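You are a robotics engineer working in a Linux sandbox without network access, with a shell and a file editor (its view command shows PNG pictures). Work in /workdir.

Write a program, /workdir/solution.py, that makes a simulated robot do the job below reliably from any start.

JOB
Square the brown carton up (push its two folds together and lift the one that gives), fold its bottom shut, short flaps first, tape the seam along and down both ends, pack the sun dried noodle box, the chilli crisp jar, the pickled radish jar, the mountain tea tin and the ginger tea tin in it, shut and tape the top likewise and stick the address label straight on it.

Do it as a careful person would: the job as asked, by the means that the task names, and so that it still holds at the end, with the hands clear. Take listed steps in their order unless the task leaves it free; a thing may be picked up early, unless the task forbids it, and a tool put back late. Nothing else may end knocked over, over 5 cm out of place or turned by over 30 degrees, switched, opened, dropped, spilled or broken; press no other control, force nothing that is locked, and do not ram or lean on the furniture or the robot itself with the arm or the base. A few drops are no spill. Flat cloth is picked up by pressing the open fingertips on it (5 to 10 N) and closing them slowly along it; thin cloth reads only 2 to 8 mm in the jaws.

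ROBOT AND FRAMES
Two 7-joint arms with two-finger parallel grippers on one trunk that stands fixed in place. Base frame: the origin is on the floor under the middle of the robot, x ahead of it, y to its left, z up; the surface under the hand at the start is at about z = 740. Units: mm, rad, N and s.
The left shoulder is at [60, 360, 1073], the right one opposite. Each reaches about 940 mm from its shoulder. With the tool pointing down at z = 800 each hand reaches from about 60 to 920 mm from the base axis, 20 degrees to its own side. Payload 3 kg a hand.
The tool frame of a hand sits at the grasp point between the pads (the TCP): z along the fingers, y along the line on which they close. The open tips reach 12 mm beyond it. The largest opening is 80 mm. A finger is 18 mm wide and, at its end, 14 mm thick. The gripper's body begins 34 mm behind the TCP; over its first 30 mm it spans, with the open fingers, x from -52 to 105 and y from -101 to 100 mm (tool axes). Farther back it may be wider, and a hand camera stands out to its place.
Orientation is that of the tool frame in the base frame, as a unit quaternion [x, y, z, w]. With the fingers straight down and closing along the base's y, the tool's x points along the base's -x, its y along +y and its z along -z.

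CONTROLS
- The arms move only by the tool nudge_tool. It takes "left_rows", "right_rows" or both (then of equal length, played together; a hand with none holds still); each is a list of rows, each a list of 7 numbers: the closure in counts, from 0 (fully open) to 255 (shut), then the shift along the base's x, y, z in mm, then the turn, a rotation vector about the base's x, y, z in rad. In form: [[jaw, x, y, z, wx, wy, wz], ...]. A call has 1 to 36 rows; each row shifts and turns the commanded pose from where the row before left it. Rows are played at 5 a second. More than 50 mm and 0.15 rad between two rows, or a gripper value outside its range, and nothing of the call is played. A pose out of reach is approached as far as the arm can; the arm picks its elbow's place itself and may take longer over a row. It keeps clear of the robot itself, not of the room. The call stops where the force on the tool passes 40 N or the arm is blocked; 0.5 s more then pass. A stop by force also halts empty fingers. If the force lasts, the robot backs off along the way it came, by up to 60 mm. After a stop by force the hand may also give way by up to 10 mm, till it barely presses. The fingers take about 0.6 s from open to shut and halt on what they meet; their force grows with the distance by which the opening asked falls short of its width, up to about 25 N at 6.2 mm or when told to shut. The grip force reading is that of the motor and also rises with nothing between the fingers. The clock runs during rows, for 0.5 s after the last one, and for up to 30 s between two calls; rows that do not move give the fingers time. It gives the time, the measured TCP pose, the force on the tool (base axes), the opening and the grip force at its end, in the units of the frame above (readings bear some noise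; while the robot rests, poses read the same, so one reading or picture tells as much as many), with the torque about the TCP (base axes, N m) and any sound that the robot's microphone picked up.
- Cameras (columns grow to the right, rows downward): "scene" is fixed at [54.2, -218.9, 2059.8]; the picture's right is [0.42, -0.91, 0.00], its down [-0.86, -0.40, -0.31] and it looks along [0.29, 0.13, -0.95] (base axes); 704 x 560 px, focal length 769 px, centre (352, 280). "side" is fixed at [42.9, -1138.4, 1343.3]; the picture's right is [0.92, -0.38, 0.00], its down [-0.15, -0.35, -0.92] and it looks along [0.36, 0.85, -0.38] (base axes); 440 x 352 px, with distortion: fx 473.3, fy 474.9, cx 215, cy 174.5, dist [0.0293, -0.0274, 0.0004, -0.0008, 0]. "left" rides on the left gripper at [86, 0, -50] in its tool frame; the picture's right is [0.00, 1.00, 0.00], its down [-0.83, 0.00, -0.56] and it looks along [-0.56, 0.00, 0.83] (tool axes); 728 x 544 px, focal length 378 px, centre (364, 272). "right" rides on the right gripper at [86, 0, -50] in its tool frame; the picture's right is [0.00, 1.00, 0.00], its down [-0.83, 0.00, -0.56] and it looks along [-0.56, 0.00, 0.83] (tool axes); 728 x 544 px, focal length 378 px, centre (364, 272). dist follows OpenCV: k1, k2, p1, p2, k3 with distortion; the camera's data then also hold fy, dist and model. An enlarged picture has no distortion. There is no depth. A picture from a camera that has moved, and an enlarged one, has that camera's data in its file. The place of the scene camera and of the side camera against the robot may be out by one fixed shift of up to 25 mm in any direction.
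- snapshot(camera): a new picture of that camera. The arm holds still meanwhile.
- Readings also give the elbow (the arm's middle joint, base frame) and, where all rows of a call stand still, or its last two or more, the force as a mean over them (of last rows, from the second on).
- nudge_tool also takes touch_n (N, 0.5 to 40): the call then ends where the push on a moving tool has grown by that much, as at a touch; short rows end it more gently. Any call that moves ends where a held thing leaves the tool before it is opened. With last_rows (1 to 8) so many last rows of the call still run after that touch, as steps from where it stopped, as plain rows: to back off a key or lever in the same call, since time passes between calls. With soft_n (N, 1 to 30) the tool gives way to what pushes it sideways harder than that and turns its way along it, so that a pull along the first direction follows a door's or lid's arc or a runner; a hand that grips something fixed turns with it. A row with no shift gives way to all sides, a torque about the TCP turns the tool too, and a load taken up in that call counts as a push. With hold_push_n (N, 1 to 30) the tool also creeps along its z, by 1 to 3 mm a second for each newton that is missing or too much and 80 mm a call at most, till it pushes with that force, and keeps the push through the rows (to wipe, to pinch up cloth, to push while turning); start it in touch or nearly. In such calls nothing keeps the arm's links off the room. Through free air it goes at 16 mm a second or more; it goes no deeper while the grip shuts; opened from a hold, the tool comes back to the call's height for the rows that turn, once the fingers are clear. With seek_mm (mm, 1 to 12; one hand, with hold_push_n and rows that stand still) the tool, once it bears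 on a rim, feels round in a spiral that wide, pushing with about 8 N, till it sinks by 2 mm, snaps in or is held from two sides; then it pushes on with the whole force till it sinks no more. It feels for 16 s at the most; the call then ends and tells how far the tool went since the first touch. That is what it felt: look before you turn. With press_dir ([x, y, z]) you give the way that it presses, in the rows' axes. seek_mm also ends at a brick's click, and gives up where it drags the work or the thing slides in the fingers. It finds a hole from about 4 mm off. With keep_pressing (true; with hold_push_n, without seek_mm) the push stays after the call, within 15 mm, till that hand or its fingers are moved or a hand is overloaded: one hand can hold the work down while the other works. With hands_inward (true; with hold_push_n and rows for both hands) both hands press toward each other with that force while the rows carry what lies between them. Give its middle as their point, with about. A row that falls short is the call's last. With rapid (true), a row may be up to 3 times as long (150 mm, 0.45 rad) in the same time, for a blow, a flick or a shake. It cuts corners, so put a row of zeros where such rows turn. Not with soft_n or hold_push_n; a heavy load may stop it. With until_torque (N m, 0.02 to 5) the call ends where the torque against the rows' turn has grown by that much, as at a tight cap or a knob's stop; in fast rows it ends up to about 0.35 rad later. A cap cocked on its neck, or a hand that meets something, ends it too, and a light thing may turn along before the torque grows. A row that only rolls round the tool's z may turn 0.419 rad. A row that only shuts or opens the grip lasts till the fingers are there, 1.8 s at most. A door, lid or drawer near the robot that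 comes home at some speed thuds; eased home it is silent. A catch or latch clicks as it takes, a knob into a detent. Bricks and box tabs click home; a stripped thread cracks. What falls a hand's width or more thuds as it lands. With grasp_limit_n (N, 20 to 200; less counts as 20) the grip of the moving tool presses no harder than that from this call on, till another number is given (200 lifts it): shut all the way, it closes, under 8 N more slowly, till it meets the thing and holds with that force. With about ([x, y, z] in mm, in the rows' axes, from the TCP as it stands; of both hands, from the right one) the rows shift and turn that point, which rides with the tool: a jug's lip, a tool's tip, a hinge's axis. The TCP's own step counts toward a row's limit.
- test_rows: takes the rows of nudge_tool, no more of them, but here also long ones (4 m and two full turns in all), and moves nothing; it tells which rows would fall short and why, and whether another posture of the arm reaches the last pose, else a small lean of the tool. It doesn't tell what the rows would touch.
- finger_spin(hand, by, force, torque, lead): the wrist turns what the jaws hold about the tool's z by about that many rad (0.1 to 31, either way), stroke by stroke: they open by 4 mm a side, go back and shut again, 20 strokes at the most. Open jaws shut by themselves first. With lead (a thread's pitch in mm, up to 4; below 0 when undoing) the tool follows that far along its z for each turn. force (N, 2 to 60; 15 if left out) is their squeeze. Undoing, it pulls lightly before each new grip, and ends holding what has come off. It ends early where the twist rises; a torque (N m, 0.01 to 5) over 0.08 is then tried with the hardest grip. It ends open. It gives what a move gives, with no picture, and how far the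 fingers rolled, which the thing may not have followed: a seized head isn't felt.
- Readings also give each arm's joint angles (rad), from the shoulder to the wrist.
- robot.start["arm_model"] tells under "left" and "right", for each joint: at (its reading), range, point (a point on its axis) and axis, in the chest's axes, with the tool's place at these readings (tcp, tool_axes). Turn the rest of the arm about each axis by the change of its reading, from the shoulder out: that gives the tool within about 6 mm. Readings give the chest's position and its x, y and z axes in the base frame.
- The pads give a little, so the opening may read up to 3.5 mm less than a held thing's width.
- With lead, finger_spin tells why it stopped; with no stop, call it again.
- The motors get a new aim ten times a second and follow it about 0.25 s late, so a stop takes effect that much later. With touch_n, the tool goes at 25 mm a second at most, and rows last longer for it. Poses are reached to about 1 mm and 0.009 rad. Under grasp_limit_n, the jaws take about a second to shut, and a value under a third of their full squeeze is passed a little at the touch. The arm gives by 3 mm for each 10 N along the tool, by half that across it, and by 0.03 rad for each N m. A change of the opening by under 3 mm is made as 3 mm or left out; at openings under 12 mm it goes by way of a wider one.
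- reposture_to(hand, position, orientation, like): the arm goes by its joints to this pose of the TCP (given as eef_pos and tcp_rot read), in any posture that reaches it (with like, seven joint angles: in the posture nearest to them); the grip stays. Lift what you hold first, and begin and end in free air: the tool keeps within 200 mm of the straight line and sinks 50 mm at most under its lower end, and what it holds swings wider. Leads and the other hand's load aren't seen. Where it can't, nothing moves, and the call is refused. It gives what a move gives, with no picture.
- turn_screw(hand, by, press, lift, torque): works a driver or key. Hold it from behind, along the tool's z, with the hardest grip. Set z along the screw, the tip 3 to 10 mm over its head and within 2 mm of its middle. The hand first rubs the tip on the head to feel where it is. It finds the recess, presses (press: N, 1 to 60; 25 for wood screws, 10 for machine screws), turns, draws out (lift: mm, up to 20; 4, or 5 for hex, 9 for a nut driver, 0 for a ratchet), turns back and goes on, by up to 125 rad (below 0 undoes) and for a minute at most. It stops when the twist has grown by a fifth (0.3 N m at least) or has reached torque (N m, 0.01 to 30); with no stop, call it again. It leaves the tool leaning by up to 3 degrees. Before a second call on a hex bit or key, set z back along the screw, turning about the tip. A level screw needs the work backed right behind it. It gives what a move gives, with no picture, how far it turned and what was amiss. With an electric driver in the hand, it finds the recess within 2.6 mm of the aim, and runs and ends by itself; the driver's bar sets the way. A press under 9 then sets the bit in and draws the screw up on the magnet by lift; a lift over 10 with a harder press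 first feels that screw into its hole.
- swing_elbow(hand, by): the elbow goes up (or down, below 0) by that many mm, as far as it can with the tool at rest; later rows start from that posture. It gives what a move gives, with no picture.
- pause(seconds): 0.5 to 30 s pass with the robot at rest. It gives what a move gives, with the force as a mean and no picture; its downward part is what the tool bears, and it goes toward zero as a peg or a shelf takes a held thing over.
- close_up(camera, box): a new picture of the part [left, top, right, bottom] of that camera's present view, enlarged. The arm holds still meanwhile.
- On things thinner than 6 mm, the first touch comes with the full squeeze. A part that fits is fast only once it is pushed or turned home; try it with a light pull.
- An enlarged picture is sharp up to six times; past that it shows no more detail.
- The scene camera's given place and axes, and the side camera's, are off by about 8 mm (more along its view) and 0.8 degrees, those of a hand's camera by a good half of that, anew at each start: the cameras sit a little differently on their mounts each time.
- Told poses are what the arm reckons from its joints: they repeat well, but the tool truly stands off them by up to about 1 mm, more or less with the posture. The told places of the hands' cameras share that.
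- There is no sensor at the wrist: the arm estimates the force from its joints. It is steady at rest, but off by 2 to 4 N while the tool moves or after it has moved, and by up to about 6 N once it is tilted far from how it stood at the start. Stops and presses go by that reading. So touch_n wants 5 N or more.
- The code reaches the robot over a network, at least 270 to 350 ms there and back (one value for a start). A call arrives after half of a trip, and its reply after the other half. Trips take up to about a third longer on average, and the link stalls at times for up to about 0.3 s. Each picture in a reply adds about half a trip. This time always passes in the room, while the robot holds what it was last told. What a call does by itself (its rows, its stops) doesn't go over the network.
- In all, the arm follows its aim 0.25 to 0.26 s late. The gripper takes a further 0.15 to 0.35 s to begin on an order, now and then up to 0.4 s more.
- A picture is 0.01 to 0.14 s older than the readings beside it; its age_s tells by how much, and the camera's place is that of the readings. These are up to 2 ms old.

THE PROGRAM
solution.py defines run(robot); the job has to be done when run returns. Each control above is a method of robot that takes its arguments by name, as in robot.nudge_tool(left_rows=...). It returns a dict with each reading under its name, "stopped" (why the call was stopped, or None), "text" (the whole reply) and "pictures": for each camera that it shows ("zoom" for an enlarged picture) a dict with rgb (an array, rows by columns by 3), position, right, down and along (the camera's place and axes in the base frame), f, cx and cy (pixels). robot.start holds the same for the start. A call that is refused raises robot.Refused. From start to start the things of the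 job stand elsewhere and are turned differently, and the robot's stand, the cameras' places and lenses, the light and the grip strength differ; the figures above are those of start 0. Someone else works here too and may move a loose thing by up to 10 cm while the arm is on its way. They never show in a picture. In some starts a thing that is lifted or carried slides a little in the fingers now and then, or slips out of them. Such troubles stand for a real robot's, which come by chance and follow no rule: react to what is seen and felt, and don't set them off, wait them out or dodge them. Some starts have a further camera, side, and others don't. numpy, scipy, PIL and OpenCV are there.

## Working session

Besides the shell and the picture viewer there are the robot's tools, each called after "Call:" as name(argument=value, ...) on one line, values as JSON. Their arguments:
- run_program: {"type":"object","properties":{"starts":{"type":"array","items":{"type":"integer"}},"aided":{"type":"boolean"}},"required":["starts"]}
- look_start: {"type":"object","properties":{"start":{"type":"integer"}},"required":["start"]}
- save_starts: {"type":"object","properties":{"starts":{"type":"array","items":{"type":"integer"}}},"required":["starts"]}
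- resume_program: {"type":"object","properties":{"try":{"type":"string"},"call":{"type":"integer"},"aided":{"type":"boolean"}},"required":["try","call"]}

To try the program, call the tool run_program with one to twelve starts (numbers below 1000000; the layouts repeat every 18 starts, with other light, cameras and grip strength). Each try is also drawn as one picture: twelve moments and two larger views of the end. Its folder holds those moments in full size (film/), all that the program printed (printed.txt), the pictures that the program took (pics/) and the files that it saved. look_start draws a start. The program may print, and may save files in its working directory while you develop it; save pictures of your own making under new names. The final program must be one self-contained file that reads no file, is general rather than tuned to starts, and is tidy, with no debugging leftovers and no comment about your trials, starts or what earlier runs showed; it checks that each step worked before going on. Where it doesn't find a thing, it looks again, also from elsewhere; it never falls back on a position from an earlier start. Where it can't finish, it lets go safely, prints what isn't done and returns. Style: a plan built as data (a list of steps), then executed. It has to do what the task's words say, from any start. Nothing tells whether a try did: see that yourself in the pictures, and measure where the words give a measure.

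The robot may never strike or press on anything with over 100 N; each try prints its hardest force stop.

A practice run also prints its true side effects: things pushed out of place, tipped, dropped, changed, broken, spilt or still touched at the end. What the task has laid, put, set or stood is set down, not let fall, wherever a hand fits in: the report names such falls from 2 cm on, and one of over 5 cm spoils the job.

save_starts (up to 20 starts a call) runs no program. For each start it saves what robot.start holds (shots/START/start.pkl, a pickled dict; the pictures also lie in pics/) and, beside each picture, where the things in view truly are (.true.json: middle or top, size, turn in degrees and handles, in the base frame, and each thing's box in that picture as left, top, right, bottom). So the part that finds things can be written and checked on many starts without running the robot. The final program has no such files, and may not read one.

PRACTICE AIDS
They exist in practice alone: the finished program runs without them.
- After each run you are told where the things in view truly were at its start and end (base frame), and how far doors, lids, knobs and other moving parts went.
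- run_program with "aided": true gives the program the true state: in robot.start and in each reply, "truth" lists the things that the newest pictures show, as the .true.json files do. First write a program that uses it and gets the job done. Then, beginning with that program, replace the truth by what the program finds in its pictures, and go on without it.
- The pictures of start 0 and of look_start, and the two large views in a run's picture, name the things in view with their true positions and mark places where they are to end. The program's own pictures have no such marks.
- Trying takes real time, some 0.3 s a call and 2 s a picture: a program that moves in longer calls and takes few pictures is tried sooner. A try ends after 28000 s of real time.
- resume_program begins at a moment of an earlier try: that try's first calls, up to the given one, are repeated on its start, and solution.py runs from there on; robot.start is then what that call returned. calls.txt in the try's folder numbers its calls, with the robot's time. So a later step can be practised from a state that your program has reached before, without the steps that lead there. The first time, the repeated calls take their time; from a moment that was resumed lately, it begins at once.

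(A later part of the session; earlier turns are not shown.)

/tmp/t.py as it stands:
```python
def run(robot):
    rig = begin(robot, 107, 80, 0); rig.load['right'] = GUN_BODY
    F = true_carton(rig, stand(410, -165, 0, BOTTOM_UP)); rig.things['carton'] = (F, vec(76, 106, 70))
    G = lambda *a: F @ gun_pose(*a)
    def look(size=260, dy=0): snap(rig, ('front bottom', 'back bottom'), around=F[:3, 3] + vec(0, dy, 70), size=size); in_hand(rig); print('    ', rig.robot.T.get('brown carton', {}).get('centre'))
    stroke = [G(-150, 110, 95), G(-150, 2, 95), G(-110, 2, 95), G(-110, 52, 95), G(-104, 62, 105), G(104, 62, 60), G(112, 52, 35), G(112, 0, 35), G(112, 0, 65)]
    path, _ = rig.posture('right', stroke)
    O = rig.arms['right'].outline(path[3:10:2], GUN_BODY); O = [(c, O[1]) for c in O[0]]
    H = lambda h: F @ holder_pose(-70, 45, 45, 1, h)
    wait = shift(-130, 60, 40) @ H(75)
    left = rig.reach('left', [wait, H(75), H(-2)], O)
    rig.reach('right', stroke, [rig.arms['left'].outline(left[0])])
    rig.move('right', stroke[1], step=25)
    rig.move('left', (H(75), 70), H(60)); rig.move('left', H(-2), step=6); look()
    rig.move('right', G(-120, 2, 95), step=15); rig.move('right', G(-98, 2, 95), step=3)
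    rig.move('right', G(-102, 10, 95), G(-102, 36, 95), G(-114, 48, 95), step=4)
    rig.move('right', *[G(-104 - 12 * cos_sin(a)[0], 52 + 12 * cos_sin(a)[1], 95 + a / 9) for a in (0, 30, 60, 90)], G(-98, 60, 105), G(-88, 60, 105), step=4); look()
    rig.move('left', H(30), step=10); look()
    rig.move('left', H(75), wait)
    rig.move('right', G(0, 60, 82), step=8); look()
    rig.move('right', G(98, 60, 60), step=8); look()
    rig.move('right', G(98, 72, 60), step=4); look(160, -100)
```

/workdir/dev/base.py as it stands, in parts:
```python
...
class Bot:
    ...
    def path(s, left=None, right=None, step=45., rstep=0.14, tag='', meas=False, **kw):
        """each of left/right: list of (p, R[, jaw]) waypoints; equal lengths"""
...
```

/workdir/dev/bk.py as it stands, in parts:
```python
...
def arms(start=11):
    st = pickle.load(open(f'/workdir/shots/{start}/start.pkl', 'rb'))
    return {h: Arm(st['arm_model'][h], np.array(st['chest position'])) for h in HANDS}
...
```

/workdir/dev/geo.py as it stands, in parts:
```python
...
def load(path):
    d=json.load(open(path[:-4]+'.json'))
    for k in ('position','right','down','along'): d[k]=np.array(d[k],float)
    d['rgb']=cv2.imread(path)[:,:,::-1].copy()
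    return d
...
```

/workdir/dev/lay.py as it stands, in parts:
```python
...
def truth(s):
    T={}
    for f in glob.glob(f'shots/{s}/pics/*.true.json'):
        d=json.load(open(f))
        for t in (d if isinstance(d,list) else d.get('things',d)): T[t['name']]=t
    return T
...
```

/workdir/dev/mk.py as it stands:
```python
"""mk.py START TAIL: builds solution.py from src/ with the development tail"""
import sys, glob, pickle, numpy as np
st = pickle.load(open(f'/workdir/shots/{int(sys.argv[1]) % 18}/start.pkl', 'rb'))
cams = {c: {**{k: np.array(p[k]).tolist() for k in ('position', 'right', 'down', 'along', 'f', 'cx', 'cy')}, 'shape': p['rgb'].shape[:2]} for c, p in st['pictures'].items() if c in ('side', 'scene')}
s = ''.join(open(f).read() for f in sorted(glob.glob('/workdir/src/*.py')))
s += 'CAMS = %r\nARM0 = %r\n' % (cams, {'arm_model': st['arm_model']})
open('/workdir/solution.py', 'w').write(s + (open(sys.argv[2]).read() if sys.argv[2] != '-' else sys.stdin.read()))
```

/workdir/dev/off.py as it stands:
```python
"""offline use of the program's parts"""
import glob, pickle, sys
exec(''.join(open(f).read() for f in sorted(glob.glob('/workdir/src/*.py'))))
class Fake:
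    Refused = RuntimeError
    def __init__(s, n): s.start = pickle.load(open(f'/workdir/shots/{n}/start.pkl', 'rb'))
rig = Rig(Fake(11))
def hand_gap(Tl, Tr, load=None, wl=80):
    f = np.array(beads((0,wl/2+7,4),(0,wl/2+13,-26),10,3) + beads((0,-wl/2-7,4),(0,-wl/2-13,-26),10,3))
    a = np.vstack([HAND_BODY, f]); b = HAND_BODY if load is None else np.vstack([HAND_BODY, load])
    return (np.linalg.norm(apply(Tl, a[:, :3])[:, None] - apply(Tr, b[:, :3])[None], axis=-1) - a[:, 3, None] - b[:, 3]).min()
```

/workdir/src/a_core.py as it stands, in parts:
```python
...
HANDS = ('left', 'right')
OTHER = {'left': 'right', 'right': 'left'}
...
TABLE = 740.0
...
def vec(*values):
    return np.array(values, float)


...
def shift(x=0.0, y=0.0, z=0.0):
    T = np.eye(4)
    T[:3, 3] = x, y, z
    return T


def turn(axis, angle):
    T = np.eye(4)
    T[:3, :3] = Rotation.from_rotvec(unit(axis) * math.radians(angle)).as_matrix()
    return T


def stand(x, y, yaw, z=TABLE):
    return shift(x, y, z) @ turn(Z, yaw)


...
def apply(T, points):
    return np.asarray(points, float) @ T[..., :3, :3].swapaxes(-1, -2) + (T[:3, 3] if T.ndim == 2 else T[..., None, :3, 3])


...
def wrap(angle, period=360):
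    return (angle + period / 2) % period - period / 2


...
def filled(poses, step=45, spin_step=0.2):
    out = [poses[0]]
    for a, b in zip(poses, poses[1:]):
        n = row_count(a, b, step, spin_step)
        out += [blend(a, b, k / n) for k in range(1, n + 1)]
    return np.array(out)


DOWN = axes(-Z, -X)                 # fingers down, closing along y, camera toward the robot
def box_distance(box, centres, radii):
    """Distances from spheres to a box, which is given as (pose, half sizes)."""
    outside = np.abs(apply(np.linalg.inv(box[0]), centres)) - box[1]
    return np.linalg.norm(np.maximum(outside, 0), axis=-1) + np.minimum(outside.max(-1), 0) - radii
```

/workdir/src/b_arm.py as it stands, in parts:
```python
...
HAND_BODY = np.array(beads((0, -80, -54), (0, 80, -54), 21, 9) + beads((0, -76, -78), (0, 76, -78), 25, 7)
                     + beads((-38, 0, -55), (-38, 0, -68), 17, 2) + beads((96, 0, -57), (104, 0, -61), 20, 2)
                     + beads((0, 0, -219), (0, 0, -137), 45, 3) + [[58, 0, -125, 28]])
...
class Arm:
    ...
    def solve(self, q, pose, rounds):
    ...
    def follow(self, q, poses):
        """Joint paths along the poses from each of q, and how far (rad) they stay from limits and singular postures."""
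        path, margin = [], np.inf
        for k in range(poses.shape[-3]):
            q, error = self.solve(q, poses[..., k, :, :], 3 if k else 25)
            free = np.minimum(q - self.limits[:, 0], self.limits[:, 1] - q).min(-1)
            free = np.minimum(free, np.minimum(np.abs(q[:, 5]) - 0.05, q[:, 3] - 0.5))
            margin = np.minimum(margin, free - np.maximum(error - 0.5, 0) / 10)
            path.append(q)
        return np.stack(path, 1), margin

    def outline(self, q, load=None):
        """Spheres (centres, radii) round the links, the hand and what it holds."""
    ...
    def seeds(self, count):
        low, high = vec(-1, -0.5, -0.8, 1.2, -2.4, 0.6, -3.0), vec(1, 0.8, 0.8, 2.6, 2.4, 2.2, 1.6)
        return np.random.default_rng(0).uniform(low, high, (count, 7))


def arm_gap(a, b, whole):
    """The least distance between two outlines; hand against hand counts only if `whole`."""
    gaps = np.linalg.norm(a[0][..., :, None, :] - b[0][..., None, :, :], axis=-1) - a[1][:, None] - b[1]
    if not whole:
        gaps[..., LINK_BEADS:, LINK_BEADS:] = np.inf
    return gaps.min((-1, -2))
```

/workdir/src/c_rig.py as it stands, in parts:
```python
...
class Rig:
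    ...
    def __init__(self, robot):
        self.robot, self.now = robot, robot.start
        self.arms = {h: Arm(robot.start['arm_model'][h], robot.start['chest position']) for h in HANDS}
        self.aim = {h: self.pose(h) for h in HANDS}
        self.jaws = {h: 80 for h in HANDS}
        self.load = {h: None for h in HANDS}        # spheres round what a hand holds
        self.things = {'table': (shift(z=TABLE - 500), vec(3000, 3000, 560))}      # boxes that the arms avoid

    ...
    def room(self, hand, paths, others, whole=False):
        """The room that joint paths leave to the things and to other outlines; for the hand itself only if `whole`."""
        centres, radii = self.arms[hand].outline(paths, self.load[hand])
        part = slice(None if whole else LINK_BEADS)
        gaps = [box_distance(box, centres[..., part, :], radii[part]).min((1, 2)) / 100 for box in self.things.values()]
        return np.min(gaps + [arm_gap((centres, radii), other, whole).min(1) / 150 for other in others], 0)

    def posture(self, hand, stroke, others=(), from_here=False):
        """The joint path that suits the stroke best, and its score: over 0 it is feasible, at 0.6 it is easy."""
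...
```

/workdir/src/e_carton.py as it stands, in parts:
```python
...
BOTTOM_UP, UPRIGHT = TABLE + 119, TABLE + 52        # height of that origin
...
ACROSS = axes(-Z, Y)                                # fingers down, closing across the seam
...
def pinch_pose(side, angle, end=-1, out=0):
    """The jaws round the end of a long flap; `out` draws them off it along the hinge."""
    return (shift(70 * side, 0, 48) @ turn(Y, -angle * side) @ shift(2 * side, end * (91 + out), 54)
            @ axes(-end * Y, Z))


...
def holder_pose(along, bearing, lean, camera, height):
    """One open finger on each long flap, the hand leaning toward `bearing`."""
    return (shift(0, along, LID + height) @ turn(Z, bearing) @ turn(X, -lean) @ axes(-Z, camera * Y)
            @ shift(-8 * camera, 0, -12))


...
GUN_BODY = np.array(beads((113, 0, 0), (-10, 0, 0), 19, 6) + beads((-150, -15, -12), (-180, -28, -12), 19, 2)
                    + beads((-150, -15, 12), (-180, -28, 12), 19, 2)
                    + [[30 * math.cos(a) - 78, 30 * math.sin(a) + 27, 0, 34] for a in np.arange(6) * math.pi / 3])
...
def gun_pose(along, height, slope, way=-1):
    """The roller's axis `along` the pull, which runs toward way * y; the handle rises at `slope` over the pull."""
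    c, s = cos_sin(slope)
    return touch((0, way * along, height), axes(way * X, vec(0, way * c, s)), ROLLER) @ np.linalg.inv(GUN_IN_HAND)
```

View /workdir/runs/052_start11/pics/140_zoom.png

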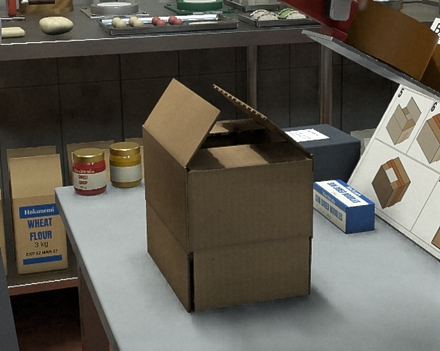

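```bash
cd /workdir; python3 - <<'E'
import re
p='src/c_rig.py'; s=open(p).read()
s=s.replace("""        self.things = {'table': (shift(z=TABLE - 500), vec(3000, 3000, 560))}      # boxes that the arms avoid""","""        self.things = {'table': (shift(z=TABLE - 500), vec(3000, 3000, 560)),      # boxes that the arms avoid
                       'mast': (shift(-360), vec(200, 150, 3000))}""")
open(p,'w').write(s)
p='src/b_arm.py'; s=open(p).read()
s=s.replace("""            q, error = self.solve(q, poses[..., k, :, :], 3 if k else 25)
            free = np.minimum(q - self.limits[:, 0], self.limits[:, 1] - q).min(-1)
            free = np.minimum(free, np.minimum(np.abs(q[:, 5]) - 0.05, q[:, 3] - 0.5))
""","""            before = q
            q, error = self.solve(q, poses[..., k, :, :], 3 if k else 25)
            free = np.minimum(q - self.limits[:, 0], self.limits[:, 1] - q).min(-1)
            free = np.minimum(free, np.minimum(np.abs(q[:, 5]) + 0.1, q[:, 3] - 0.5))
            if k:
                free = np.minimum(free, 0.9 - np.abs(q - before).max(-1))
""")
open(p,'w').write(s)
E
cat > /tmp/o.py <<'E'
exec(open('/workdir/dev/off.py').read())
F=stand(418,-166.5,1,BOTTOM_UP)
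rig.things['leaflet'] = (stand(774,-150,0, 873) @ shift(-48) @ turn(Y, 20), vec(5, 210, 141))
rig.things['carton'] = (F, vec(76, 106, 70)); rig.load['right']=GUN_BODY
G = lambda *a: F @ gun_pose(*a)
stroke = [G(-150, 110, 95), G(-150, 2, 95), G(-110, 2, 95), G(-110, 52, 95), G(-104, 62, 105), G(104, 62, 60), G(112, 52, 35), G(112, 0, 35), G(112, 0, 65)]
t=time.time(); path, sc = rig.posture('right', stroke); print(sc, time.time()-t, path[0], path[-1])
O = rig.arms['right'].outline(path[3:10:2], GUN_BODY); O = [(c, O[1]) for c in O[0]]
for along in (-70,-50):
 for b in (20,45,70,90):
  for lean in (30,45,60):
   for cam in (1,-1):
    H = lambda h: F @ holder_pose(along, b, lean, cam, h)
    p,s=rig.posture('left',[H(75),H(-2)],O)
    g=min(hand_gap(H(h),G(*a),GUN_BODY) for h in (0,30) for a in [(-110,2,95),(-110,52,95),(-104,62,105),(-88,60,105)])
    c=apply(H(0),HAND_BODY[:,:3]); low=box_distance((F,vec(74,104,52)),c,HAND_BODY[:,3]).min()
    print(along,b,lean,cam,'score %.2f gap %.0f carton %.0f'%(s,g,low),p[0])
E
python3 /tmp/o.py
```

```text
0.6 0.04041242599487305 [0.5 0.6 0.1 1.3 0.7 2.3 0.9] [ 0.1  0.3 -0.1  1.9  0.2  2.2 -0.4]
-70 20 30 1 score -0.07 gap 22 carton -5 [ 1.4  0.4 -0.4  2.   0.6  0.4 -0.6]
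-70 20 30 -1 score -0.26 gap 36 carton 26 [ 1.2  0.3 -0.1  2.   0.4  0.3 -3.6]
-70 20 45 1 score -0.08 gap 22 carton -36 [ 0.6  0.4  0.5  2.1  0.4 -0.1 -0.6]
-70 20 45 -1 score -0.08 gap 27 carton 9 [ 0.8  0.4  0.4  2.   0.9 -0.1  2.1]
-70 20 60 1 score -0.10 gap -1 carton -59 [ 1.   0.4  0.1  1.9  2.5  0.2 -2.6]
-70 20 60 -1 score -0.10 gap -1 carton -9 [1.  0.4 0.1 1.9 2.5 0.2 0.6]
-70 45 30 1 score 0.14 gap 42 carton -4 [-1.  -0.8  2.   1.9  1.   0.6 -0.3]
-70 45 30 -1 score 0.10 gap 42 carton 26 [-1.2 -0.6  2.2  1.9  0.7  0.4 -3.3]
-70 45 45 1 score 0.15 gap 44 carton -15 [ 1.8  0.5 -0.7  2.1  0.7 -0.  -0.2]
-70 45 45 -1 score 0.04 gap 44 carton 9 [ 1.   0.6  0.3  1.6  2.  -0.5  1.3]
-70 45 60 1 score 0.12 gap 29 carton -21 [ 2.1  0.8 -1.   1.8  2.6  0.  -1.9]
-70 45 60 -1 score 0.13 gap 29 carton -9 [-1.1 -0.8  2.1  1.8  2.6  0.   1.3]
-70 70 30 1 score -0.04 gap 56 carton 14 [ 2.   0.6 -1.   1.9  0.3  0.5  0.6]
-70 70 30 -1 score -0.11 gap 56 carton 26 [ 1.3  0.4 -0.2  1.9 -0.5  0.6 -2. ]
-70 70 45 1 score 0.14 gap 46 carton 10 [-1.  -0.8  2.   2.   0.3  0.2  0.8]
-70 70 45 -1 score 0.14 gap 46 carton 9 [-1.  -0.7  2.   2.   0.2  0.2 -2.3]
-70 70 60 1 score 0.05 gap 38 carton 3 [-0.9 -0.9  1.9  2.1 -0.5  0.   1.6]
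-70 70 60 -1 score 0.00 gap 38 carton -9 [ 0.1  0.7  1.2  2.  -2.   1.2 -1.1]
-70 90 30 1 score -0.11 gap 60 carton 20 [ 1.8  0.6 -0.8  1.8 -0.1  0.7  1.2]
-70 90 30 -1 score -0.11 gap 60 carton 26 [ 1.6  0.5 -0.6  1.8 -0.3  0.8 -1.8]
-70 90 45 1 score 0.12 gap 59 carton 17 [-1.  -0.9  2.   1.9  0.1  0.6  1.2]
-70 90 45 -1 score 0.11 gap 59 carton 9 [-1.  -0.8  2.   1.9  0.   0.6 -1.9]
-70 90 60 1 score -0.01 gap 59 carton 10 [-0.9 -0.9  1.9  1.9 -0.4  0.5  1.6]
-70 90 60 -1 score -0.05 gap 59 carton -9 [-1.  -0.9  2.   1.9 -0.5  0.5 -1.4]
-50 20 30 1 score -0.05 gap 5 carton -5 [ 1.3  0.3 -0.3  2.   0.6  0.3 -0.6]
-50 20 30 -1 score -0.24 gap 27 carton 26 [ 1.1  0.3 -0.   2.   0.4  0.3 -3.6]
-50 20 45 1 score -0.11 gap 5 carton -36 [ 0.5  0.4  0.6  2.2  0.4 -0.1 -0.6]
-50 20 45 -1 score -0.11 gap 14 carton 9 [ 0.6  0.4  0.6  2.1  0.9 -0.1  2.1]
-50 20 60 1 score -0.09 gap -9 carton -59 [ 1.   0.3  0.1  1.9  2.5  0.2 -2.6]
-50 20 60 -1 score -0.09 gap -9 carton -9 [1.  0.3 0.1 1.9 2.5 0.2 0.6]
-50 45 30 1 score 0.14 gap 27 carton -4 [-1.  -0.7  1.9  2.   1.   0.5 -0.4]
-50 45 30 -1 score 0.11 gap 27 carton 26 [-1.2 -0.5  2.2  2.   0.7  0.4 -3.3]
-50 45 45 1 score 0.17 gap 33 carton -15 [ 1.8  0.5 -0.7  2.1  0.8 -0.1 -0.3]
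-50 45 45 -1 score 0.03 gap 33 carton 9 [-1.3 -0.4  2.4  2.1  0.7 -0.1 -3.4]
-50 45 60 1 score 0.04 gap 13 carton -21 [ 2.1  0.7 -1.1  1.9  2.7  0.1 -2. ]
-50 45 60 -1 score 0.10 gap 13 carton -9 [-1.  -0.8  2.   1.9  2.6  0.1  1.3]
-50 70 30 1 score 0.01 gap 39 carton 14 [ 2.   0.6 -1.   2.   0.2  0.5  0.6]
-50 70 30 -1 score 0.01 gap 39 carton 26 [-1.  -0.7  2.   2.   0.5  0.5 -2.7]
-50 70 45 1 score 0.16 gap 29 carton 10 [-0.9 -0.8  1.9  2.1  0.4  0.2  0.6]
-50 70 45 -1 score 0.16 gap 29 carton 9 [ 2.2  0.8 -1.2  2.1  0.3  0.2 -2.4]
-50 70 60 1 score 0.13 gap 20 carton 3 [-1.2 -0.9  2.2  1.5  2.7 -0.4 -1.6]
-50 70 60 -1 score 0.13 gap 20 carton -9 [-1.2 -0.9  2.2  1.5  2.7 -0.4  1.5]
-50 90 30 1 score -0.08 gap 43 carton 20 [ 1.8  0.5 -0.8  1.9 -0.2  0.7  1.3]
-50 90 30 -1 score -0.10 gap 43 carton 26 [ 1.6  0.4 -0.6  1.8 -0.4  0.7 -1.8]
-50 90 45 1 score 0.12 gap 42 carton 17 [-0.9 -0.9  1.9  1.9  0.1  0.5  1.2]
-50 90 45 -1 score 0.12 gap 42 carton 9 [-0.9 -0.9  1.9  1.9  0.1  0.5 -2. ]
-50 90 60 1 score 0.01 gap 42 carton 10 [-0.9 -0.8  1.9  2.  -0.5  0.5  1.7]
-50 90 60 -1 score 0.02 gap 42 carton -9 [-0.9 -0.8  1.9  2.  -0.5  0.5 -1.4]
```

```bash
cd /workdir; sed -i 's/holder_pose(-70, 45, 45, 1, h)/holder_pose(-70, 70, 45, 1, h)/; s/wait = shift(-130, 60, 40) @ H(75)/wait = shift(-40, 160, 60) @ H(75)/' /tmp/t.py; python3 dev/mk.py 11 /tmp/t.py
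```

```text
(no output)
```

Call:
resume_program(try="051_start11", call=107, aided=true)

```text
start 11: the program crashed; ended at 241 s after 5 calls; force stops 0; side effects: gp gun is still touched; picture: runs/053_start11/film.png
truly, at the start (base frame, mm): brown carton middle [378.0, -52.0, 742.0], turned -90.0 degrees; sun dried noodle box middle [630.0, -45.0, 760.0], turned -90.0 degrees; brown carton inside top [336.0, -52.0, 813.0], turned -90.0 degrees; chilli crisp jar middle [311.0, 208.0, 772.0], turned -33.0 degrees; pickled radish jar middle [332.0, 110.0, 772.0], turned 99.0 degrees; mountain tea tin middle [460.0, 184.0, 774.0], turned -88.0 degrees; ginger tea tin middle [518.0, 116.0, 774.0], turned -79.0 degrees; address label middle [625.0, 143.0, 815.0], turned -86.0 degrees; carton leaflet middle [774.0, -150.0, 873.0], turned -90.0 degrees; brown carton back top flap middle [462.0, -192.0, 751.0], turned to 0.0 degrees (shut 90.0, open 0.0); red tape gun middle [500.0, -369.0, 769.0], turned 7.0 degrees; brown carton right top flap middle [458.0, -222.0, 744.0], turned to -0.0 degrees (shut 90.0, open 0.0); brown carton front top flap middle [461.0, -52.0, 742.0], turned to 0.0 degrees (shut 90.0, open 0.0); brown carton left top flap middle [457.0, -22.0, 748.0], turned to 0.0 degrees (shut 90.0, open 0.0); brown carton back wall middle [378.0, -192.0, 751.0], turned to 178.0 degrees (shut 90.0, open 0.0); brown carton right wall middle [378.0, -222.0, 744.0], turned to 2.0 degrees (shut 90.0, open 0.0)
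truly, at the end (base frame, mm): brown carton middle [346.0, -166.0, 859.0], turned -89.0 degrees; sun dried noodle box middle [630.0, -45.0, 760.0], turned -90.0 degrees; brown carton inside top [418.0, -165.0, 901.0], turned -89.0 degrees; chilli crisp jar middle [311.0, 208.0, 772.0], turned -33.0 degrees; pickled radish jar middle [371.0, 225.0, 772.0], turned 99.0 degrees; mountain tea tin middle [442.0, 225.0, 774.0], turned -90.0 degrees; ginger tea tin middle [505.0, 225.0, 774.0], turned -90.0 degrees; address label middle [625.0, 143.0, 815.0], turned -86.0 degrees; red tape gun middle [418.0, 48.0, 992.0], turned -43.0 degrees; brown carton front bottom flap middle [367.0, -166.0, 936.0], turned to 35.5 degrees (shut 90.0, open 0.0); brown carton back bottom flap middle [463.0, -168.0, 931.0], turned to 48.9 degrees (shut 90.0, open 0.0); brown carton right bottom flap middle [420.0, -233.0, 905.0], turned to 87.9 degrees (shut 90.0, open 0.0); brown carton left bottom flap middle [416.0, -101.0, 905.0], turned to 87.2 degrees (shut 90.0, open 0.0); brown carton back wall middle [490.0, -167.0, 859.0], turned to 91.6 degrees (shut 90.0, open 0.0); brown carton right wall middle [420.0, -269.0, 859.0], turned to 88.4 degrees (shut 90.0, open 0.0); brown carton left wall middle [416.0, -65.0, 859.0], turned to 88.4 degrees (shut 90.0, open 0.0)
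truly, parts that move: brown carton back top flap turns from 90 (shut) to 0 (open) degrees: 0 at the start, 0 to 0 on the way, 0 at the end; brown carton right top flap turns from 90 (shut) to 0 (open) degrees: -0 at the start, -0 to -0 on the way, 0 at the end; brown carton front top flap turns from 90 (shut) to 0 (open) degrees: 0 at the start, 0 to 0 on the way, 0 at the end; brown carton left top flap turns from 90 (shut) to 0 (open) degrees: 0 at the start, 0 to 0 on the way, -0 at the end; brown carton back wall turns from 90 (shut) to 0 (open) degrees: 178 at the start, 91.6 to 178 on the way, 91.6 at the end; brown carton right wall turns from 90 (shut) to 0 (open) degrees: 2 at the start, 2 to 88.4 on the way, 88.4 at the end; brown carton right bottom flap turns from 90 (shut) to 0 (open) degrees: 87.9 at the start, 87.9 to 87.9 on the way, 87.9 at the end; brown carton back bottom flap turns from 90 (shut) to 0 (open) degrees: 48.9 at the start, 48.9 to 48.9 on the way, 48.9 at the end
108 SNAP back b 49; front b 36; left b 87; right b 88
    carton [ 418.  -166.5  859. ] yaw 1.0 tilt 90 skew -3.512994222125217
    score left 0.14 [-0.3 -0.6  1.4  2.6  0.3  0.2  0.6] [-1.1 -0.9  2.1  2.   0.3  0.1  0.8]
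109 l [ 376  -75 1060] F[0 1 0] w80 [-0.3 -0.6  1.3  2.6  0.3  0.2  0.6]
    score right 0.08 [0.5 0.6 0.1 1.3 0.7 2.3 0.9] [ 0.1  0.3 -0.1  1.9  0.2  2.2 -0.3]
110 r [ 416   33 1152] F[ 7 -2 -2] w22 [0.5 0.6 0.1 1.3 0.7 2.3 0.9]
111 r [ 413   34 1042] F[ 3  1 -3] w22
112 l [ 404 -181 1020] F[ 0 -1 -1] w70 left hand out of reach, approached as far as the arm can: row 3 (row 3: the arm would meet the other arm; short by 15.0 mm and 0.0 rad)
Traceback (most recent call last):
  File "solution.py", line 541, in run
    rig.move('left', (H(75), 70), H(60)); rig.move('left', H(-2), step=6); look()
    ~~~~~~~~^^^^^^^^^^^^^^^^^^^^^^^^^^^^
  File "solution.py", line 253, in move
    return self.move_both({hand: points}, **options)
           ~~~~~~~~~~~~~~^^^^^^^^^^^^^^^^^^^^^^^^^^^
  File "solution.py", line 248, in move_both
    raise Trouble(self.now['stopped'] or 'a pose is out of reach')
<run_path>.Trouble: a pose is out of reach
```

View /workdir/runs/053_start11/film.png

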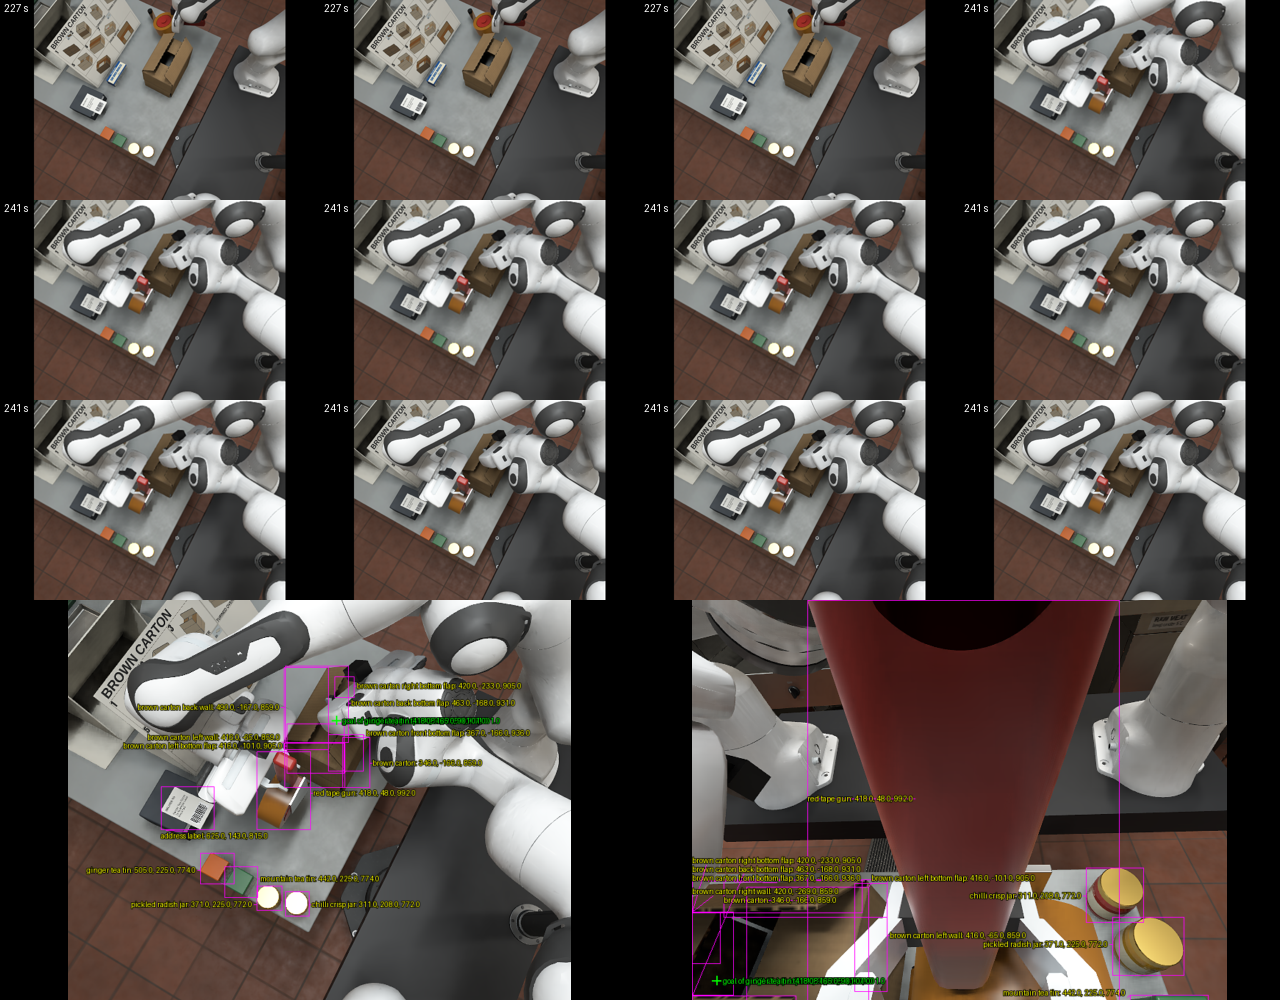

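```bash
cd /workdir; cat dev/lay.py dev/top.py; python3 - <<'E'
import sys; sys.path.insert(0,'dev')
from lay import truth
for s in range(18):
    T=truth(s)
    g=lambda n:(tuple(int(v) for v in T[n]['centre'][:2])+(int(T[n]['yaw']),)) if n in T else None
    print(s,'leaf',g('carton leaflet'),'gun',g('red tape gun'),'feeder',g('label feeder'),'noodle',g('sun dried noodle box'),'front',g('brown carton'), [g(n)[:2] for n in ('chilli crisp jar','pickled radish jar','mountain tea tin','ginger tea tin') if g(n)])
E
```

```text
import json,glob,numpy as np,math,cv2
def truth(s):
    T={}
    for f in glob.glob(f'shots/{s}/pics/*.true.json'):
        d=json.load(open(f))
        for t in (d if isinstance(d,list) else d.get('things',d)): T[t['name']]=t
    return T
if __name__=='__main__':
    tiles=[]
    for s in range(18):
        T=truth(s)
        c=T.get('brown carton')
        if c is None:
            print(s,'no carton',list(T)); continue
        a=math.radians(c['yaw']+90); R=np.array([[math.cos(a),math.sin(a)],[-math.sin(a),math.cos(a)]])
        o=np.array(c['centre'][:2])+R.T@[0,-70]
        print(s,'flat centre',o.round(),'yaw',c['yaw']+90,end=' | ')
        im=np.full((500,760,3),255,np.uint8)
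        def P(p): return (int(380-p[1]),int(380-p[0]))
        def box(cen,sz,yaw,col):
            y=math.radians(yaw)-a; u=np.array([math.cos(y),math.sin(y)]); v=np.array([-u[1],u[0]])
            q=R@(np.array(cen[:2])-o)
            cv2.polylines(im,[np.array([P(q+u*i*sz[0]/2+v*j*sz[1]/2) for i,j in((1,1),(1,-1),(-1,-1),(-1,1))])],True,col,2)
        box(o,[340,232],c['yaw'],(0,80,160))
        for n,t in T.items():
            if 'brown' in n or 'centre' not in t: continue
            q=R@(np.array(t['centre'][:2])-o)
            print(n.split()[0],q.round().astype(int),round(t['yaw']-c['yaw']-90),end='; ')
            if 'jar' in n: cv2.circle(im,P(q),25,(0,160,200),2)
            else: box(t['centre'],t['size'],t['yaw'],(0,0,200) if 'gun' in n else (0,120,0) if 'tin' in n else (200,0,0) if 'noodle' in n else (90,90,90))
        for sh in ((60,360),(60,-360)): cv2.circle(im,P(R@(np.array(sh)-o)),20,(0,0,0),-1)
        cv2.putText(im,f'{s} c={o.round()} yaw={c["yaw"]+90}',(10,30),0,1,(0,0,0),2)
        print(); tiles.append(cv2.resize(im,None,fx=.42,fy=.42,interpolation=cv2.INTER_AREA))
    while len(tiles)%4: tiles.append(tiles[0]*0)
    cv2.imwrite('pics/lay.png',np.vstack([np.hstack(tiles[i:i+4]) for i in range(0,len(tiles),4)]))
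import json,cv2,numpy as np,sys
sys.path.insert(0,'dev')
from base import *
tiles=[]
for s in [int(a) for a in sys.argv[1:]]:
    im=cv2.imread(f'shots/{s}/pics/000_scene.png'); c=json.load(open(f'shots/{s}/pics/000_scene.json'))
    xs,ys=np.meshgrid(np.arange(1150,100,-3.),np.arange(550,-750,-3.),indexing='ij')
    uv=proj(c,np.stack([xs,ys,xs*0+742],-1)).astype(np.float32)
    o=cv2.remap(im,uv[...,0],uv[...,1],cv2.INTER_LINEAR)
    for x in range(200,1100,100): cv2.line(o,(0,(1150-x)//3),(8,(1150-x)//3),(0,255,255)); cv2.putText(o,str(x),(10,(1150-x)//3+4),0,.33,(0,255,255))
    for y in range(-600,600,200): cv2.putText(o,str(y),((550-y)//3-10,345),0,.33,(0,255,255))
    cv2.putText(o,str(s),(380,25),0,.8,(0,255,255),2); tiles.append(o)
cv2.imwrite('pics/m.png',np.vstack([np.hstack(tiles[i:i+3]) for i in range(0,len(tiles),3)]))
0 leaf (769, -215, -91) gun (435, -412, -3) feeder (625, 96, -78) noodle (630, -60, -90) front None [(352, 164), (342, 55), (447, 148), (443, 70)]
1 leaf None gun (594, -484, 0) feeder None noodle (730, -110, -90) front (565, -150, -90) [(495, 115), (449, 25), (408, 99), (581, 39)]
2 leaf (768, -316, -89) gun (486, -543, -3) feeder (611, -4, -93) noodle (626, -190, -88) front (416, -226, -81) [(331, -36), (318, 46), (403, 46), (467, -37)]
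3 leaf (824, -200, -90) gun (526, -414, -2) feeder (671, 92, -87) noodle (680, -68, -90) front (495, -97, -66) [(430, 178), (360, -23), (528, 86), (404, 58)]
4 leaf (774, -200, -90) gun None feeder (669, 86, -90) noodle (628, -54, -91) front (411, -126, -100) [(488, 75), (291, 139), (332, 52), (406, 42)]
5 leaf (716, -167, -91) gun (404, -365, 4) feeder (574, 138, -90) noodle (575, -41, -90) front (373, -52, -95) [(266, 169), (388, 135), (471, 215), (470, 92)]
6 leaf None gun None feeder None noodle (630, -60, -90) front (468, -113, -70) [(330, 44), (370, 162), (488, 137), (418, 46)]
7 leaf (815, -158, -90) gun (498, -396, 4) feeder None noodle (677, -15, -88) front (445, -65, -99) [(351, 136), (465, 119), (455, 196), (541, 117)]
8 leaf (824, -200, -90) gun (521, -410, -2) feeder (658, 101, -93) noodle (680, -60, -90) front (466, -103, -94) [(358, 48), (435, 47), (383, 152), (469, 133)]
9 leaf None gun None feeder None noodle (683, -73, -94) front (490, -132, -86) [(424, 101), (342, 143), (522, 133), (531, 22)]
10 leaf None gun None feeder None noodle (474, 44, -170) front (428, -130, -75) [(392, 132), (486, 148), (313, 157), (338, 54)]
11 leaf (774, -150, -90) gun (500, -369, 7) feeder None noodle (630, -45, -90) front (378, -52, -90) [(311, 208), (332, 110), (460, 184), (518, 116)]
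12 leaf None gun (523, -387, 1) feeder (692, 153, -85) noodle (678, -17, -92) front (454, -47, -93) [(314, 168), (418, 141), (547, 214), (434, 217)]
13 leaf None gun (491, -420, 13) feeder None noodle (630, -60, -90) front None [(332, 138), (329, 38), (403, 62), (481, 42)]
14 leaf None gun None feeder (685, 106, -90) noodle (676, -59, -90) front (455, -125, -92) [(393, 141), (411, 38), (510, 140), (528, 65)]
15 leaf None gun None feeder (642, 144, -45) noodle (771, 49, -45) front (682, -95, -45) [(388, -39), (477, -83), (515, 71), (550, 13)]
16 leaf None gun None feeder (724, 140, -43) noodle (839, 51, -48) front (684, -164, -42) [(451, -28), (578, -38), (635, 51), (519, -88)]
17 leaf None gun None feeder None noodle (723, -184, -90) front (572, -195, -87) [(460, 45), (402, -114), (572, 29), (535, -49)]
```

```bash
cd /workdir; cat > dev/scan_tape.py <<'E'
exec(open('/workdir/dev/off.py').read())
from multiprocessing import Pool
rig.load['right']=GUN_BODY
def cands(hand, stroke, keep=6):
    arm=rig.arms[hand]; paths,margin=arm.follow(arm.seeds(40),filled(stroke,80,0.35))
    sc=np.minimum(np.minimum(margin,.6),rig.room(hand,paths,[]))
    out=[]
    for i in np.argsort(-sc):
        if sc[i]<0.1 or len(out)>=keep: break
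        if all(np.abs(paths[i,0]-p[0]).max()>0.35 for p,_ in out): out.append((paths[i],sc[i]))
    return out
def job(a):
    x,y,yaw,z=a
    F=stand(x,y,yaw,z); rig.things['carton']=(F,vec(76,106,70))
    G=lambda *a:F@gun_pose(*a)
    stroke=[G(-135,2,95),G(-110,52,95),G(-104,62,105),G(-60,62,105),G(104,62,60),G(112,52,35),G(112,0,35),G(112,0,65)]
    R=cands('right',stroke)
    if not R: return a,-1,None,None
    best=(-1,None,None)
    RO=[(rig.arms['right'].outline(p[:4],GUN_BODY),s,p) for p,s in R]
    for al,b,lean,cam in [(-70,b,l,c) for b in (20,55,90) for l in (25,45) for c in (1,-1)]:
        H=lambda h:F@holder_pose(al,b,lean,cam,h)
        g=min(hand_gap(H(0),G(*q),GUN_BODY) for q in [(-110,52,95),(-88,60,105)])
        if g<30 or box_distance((F,vec(74,104,52)),apply(H(0),HAND_BODY[:,:3]),HAND_BODY[:,3]).min()<5: continue
        for pl,sl in cands('left',[H(70),H(-2)]):
            c,r=rig.arms['left'].outline(pl[[0,-1]])
            for (cr,rr),sr,pr in RO:
                gap=arm_gap((c[:,None],r),(cr[None],rr),False).min()
                s=min(sl,sr,gap/150)
                if s>best[0]:
                    allc=rig.arms['right'].outline(pr,GUN_BODY)
                    best=(s,(b,lean,cam),round((allc[0][...,0]+allc[1]).max()))
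    return (a,)+best
if __name__=='__main__':
    z=float(sys.argv[1])
    A=[(x,y,yaw,z) for x in (330,400,470,540,610,680) for y in (-380,-280,-180,-80,20) for yaw in range(-180,180,20)]
    with Pool(2) as p: res=p.map(job,A,4)
    pickle.dump(res,open(f'/tmp/scan_{int(z)}.pkl','wb'))
    for x in (330,400,470,540,610,680):
        for y in (-380,-280,-180,-80,20):
            print(x,y,' '.join('%d:%.2f(%s)'%(a[2],s,xm) for a,s,h,xm in res if a[:2]==(x,y) and s>=0.2))
E
OMP_NUM_THREADS=1 timeout 560 python3 dev/scan_tape.py 859
```

```text
330 -380 -60:0.35(655) -40:0.34(665) -20:0.20(639)
330 -280 -40:0.39(665) -20:0.26(639) 0:0.25(586)
330 -180 -20:0.51(639) 0:0.27(582) 40:0.22(728) 80:0.32(709) 100:0.37(682)
330 -80 -20:0.40(639) 0:0.43(582) 20:0.23(673) 80:0.37(709) 100:0.45(682) 120:0.45(641)
330 20 -20:0.36(639) 0:0.33(582)
400 -380 -60:0.49(725) -40:0.45(735) -20:0.31(709)
400 -280 -60:0.22(725) -40:0.54(735) -20:0.39(709) 0:0.32(659) 20:0.38(743)
400 -180 -40:0.36(735) -20:0.52(709) 0:0.29(652) 40:0.33(798) 100:0.46(752)
400 -80 -40:0.22(735) -20:0.48(709) 0:0.25(652) 120:0.24(711)
400 20 -160:0.21(514) -20:0.23(709)
470 -380 -80:0.22(769) -60:0.55(795) -40:0.34(805) -20:0.30(779)
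470 -280 -60:0.35(795) -40:0.52(805) -20:0.22(779)
470 -180 -40:0.54(805) -20:0.27(779) 120:0.21(781)
470 -80 -40:0.42(805)
470 20 -180:0.31(504) -140:0.22(654)
540 -380 -80:0.32(839) -60:0.40(865)
540 -280 -60:0.49(865)
540 -180 -60:0.32(865)
540 -80 -180:0.28(574) -60:0.23(865) 160:0.22(674)
540 20 -180:0.46(574) -140:0.24(724)
610 -380 
610 -280 -80:0.25(909)
610 -180 
610 -80 160:0.40(744)
610 20 -180:0.42(644)
680 -380 
680 -280 -120:0.22(916)
680 -180 -100:0.24(955)
680 -80 -160:0.24(794) -100:0.32(955)
680 20 -160:0.21(794)
```

```bash
cd /workdir; cat > dev/scan_fold.py <<'E'
exec(open('/workdir/dev/scan_tape.py').read().split("def job")[0])
rig.load['right']=None
def job(a):
    x,y,yaw,z=a
    F=stand(x,y,yaw,z); rig.things['carton']=(F,vec(76,106,119))
    out={}
    for hand in HANDS:
        other=OTHER[hand]; best=(-1,None,None)
        # pinch at the carton's -y end
        for first in (1,-1):
            stroke=[F@p for s in (first,-first) for p in (pinch_pose(s,0,out=70),pinch_pose(s,0),pinch_pose(s,30),pinch_pose(s,60),pinch_pose(s,60,out=70))]
            R=cands(hand,stroke,4)
            if not R: continue
            RO=[(rig.arms[hand].outline(p[::2]),s,p) for p,s in R]
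            for flip in (0,180):
                hold=[F@shift(-38*first,0,56)@turn(Z,0 if first==1 else 180)@DOWN, F@shift(0,70,62)@ACROSS@turn(Z,flip)]
                for pl,sl in cands(other,hold,4):
                    c,r=rig.arms[other].outline(pl[[0,-1]])
                    for (cr,rr),sr,pr in RO:
                        s=min(sl,sr,arm_gap((c[:,None],r),(cr[None],rr),False).min()/150)
                        if s>best[0]: best=(s,first,round((cr[...,0]+rr).max()))
        out[hand]=best
    return a,out
if __name__=='__main__':
    z=float(sys.argv[1])
    A=[(x,y,yaw,z) for x in (330,400,470,540,610,680) for y in (-380,-280,-180,-80,20) for yaw in range(-180,180,20)]
    with Pool(2) as p: res=p.map(job,A,4)
    pickle.dump(res,open(f'/tmp/fscan_{int(z)}.pkl','wb'))
    tape=pickle.load(open('/tmp/scan_859.pkl','rb')); tp={a[:3]:s for a,s,_,_ in tape}
    for x in (330,400,470,540,610,680):
        for y in (-380,-280,-180,-80,20):
            row=[]
            for a,o in res:
                if a[:2]!=(x,y): continue
                t=max(tp[a[:3]],tp[(x,y,int(wrap(a[2]+180)))])
                for h in HANDS:
                    if o[h][0]>=0.2 and t>=0.2: row.append('%s%d:%.2f/%.2f(%d)'%(h[0],a[2],o[h][0],t,o[h][2]))
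            print(x,y,' '.join(row))
E
OMP_NUM_THREADS=1 timeout 570 python3 dev/scan_fold.py 859
```

```text
330 -380 r-20:0.22/0.20(429)
330 -280 r0:0.23/0.25(514)
330 -180 r40:0.60/0.22(686) r80:0.55/0.32(756)
330 -80 r20:0.27/0.23(601) r80:0.53/0.37(756) l120:0.21/0.45(724) l160:0.23/0.40(552)
330 20 l160:0.23/0.36(552)
400 -380 r-20:0.30/0.31(499) l160:0.22/0.31(622)
400 -280 l-180:0.26/0.32(573) r0:0.38/0.32(573) r20:0.60/0.38(641)
400 -180 l-180:0.31/0.29(573) r0:0.21/0.29(573) r40:0.60/0.33(739) l140:0.21/0.36(720) l160:0.26/0.52(622)
400 -80 l120:0.33/0.24(794) l140:0.36/0.22(720) l160:0.37/0.48(622)
400 20 r20:0.44/0.21(644) l160:0.44/0.23(646)
470 -380 l160:0.36/0.30(692)
470 -280 r-20:0.22/0.22(584) l160:0.39/0.22(692)
470 -180 l140:0.32/0.54(790) l160:0.43/0.27(692)
470 -80 l140:0.45/0.42(814)
470 20 l-180:0.31/0.31(643) r0:0.31/0.31(643) r40:0.52/0.22(790)
540 -380 
540 -280 
540 -180 
540 -80 l-180:0.54/0.28(713) r0:0.51/0.28(713) l160:0.45/0.22(786)
540 20 l-180:0.52/0.46(713) r-140:0.20/0.24(572) r0:0.51/0.46(713)
610 -380 
610 -280 
610 -180 
610 -80 r-20:0.38/0.40(724) l160:0.33/0.40(832)
610 20 l-180:0.53/0.42(783) r0:0.53/0.42(783)
680 -380 
680 -280 
680 -180 
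680 -80 l-160:0.57/0.24(779)
680 20 l-160:0.57/0.21(779)
```

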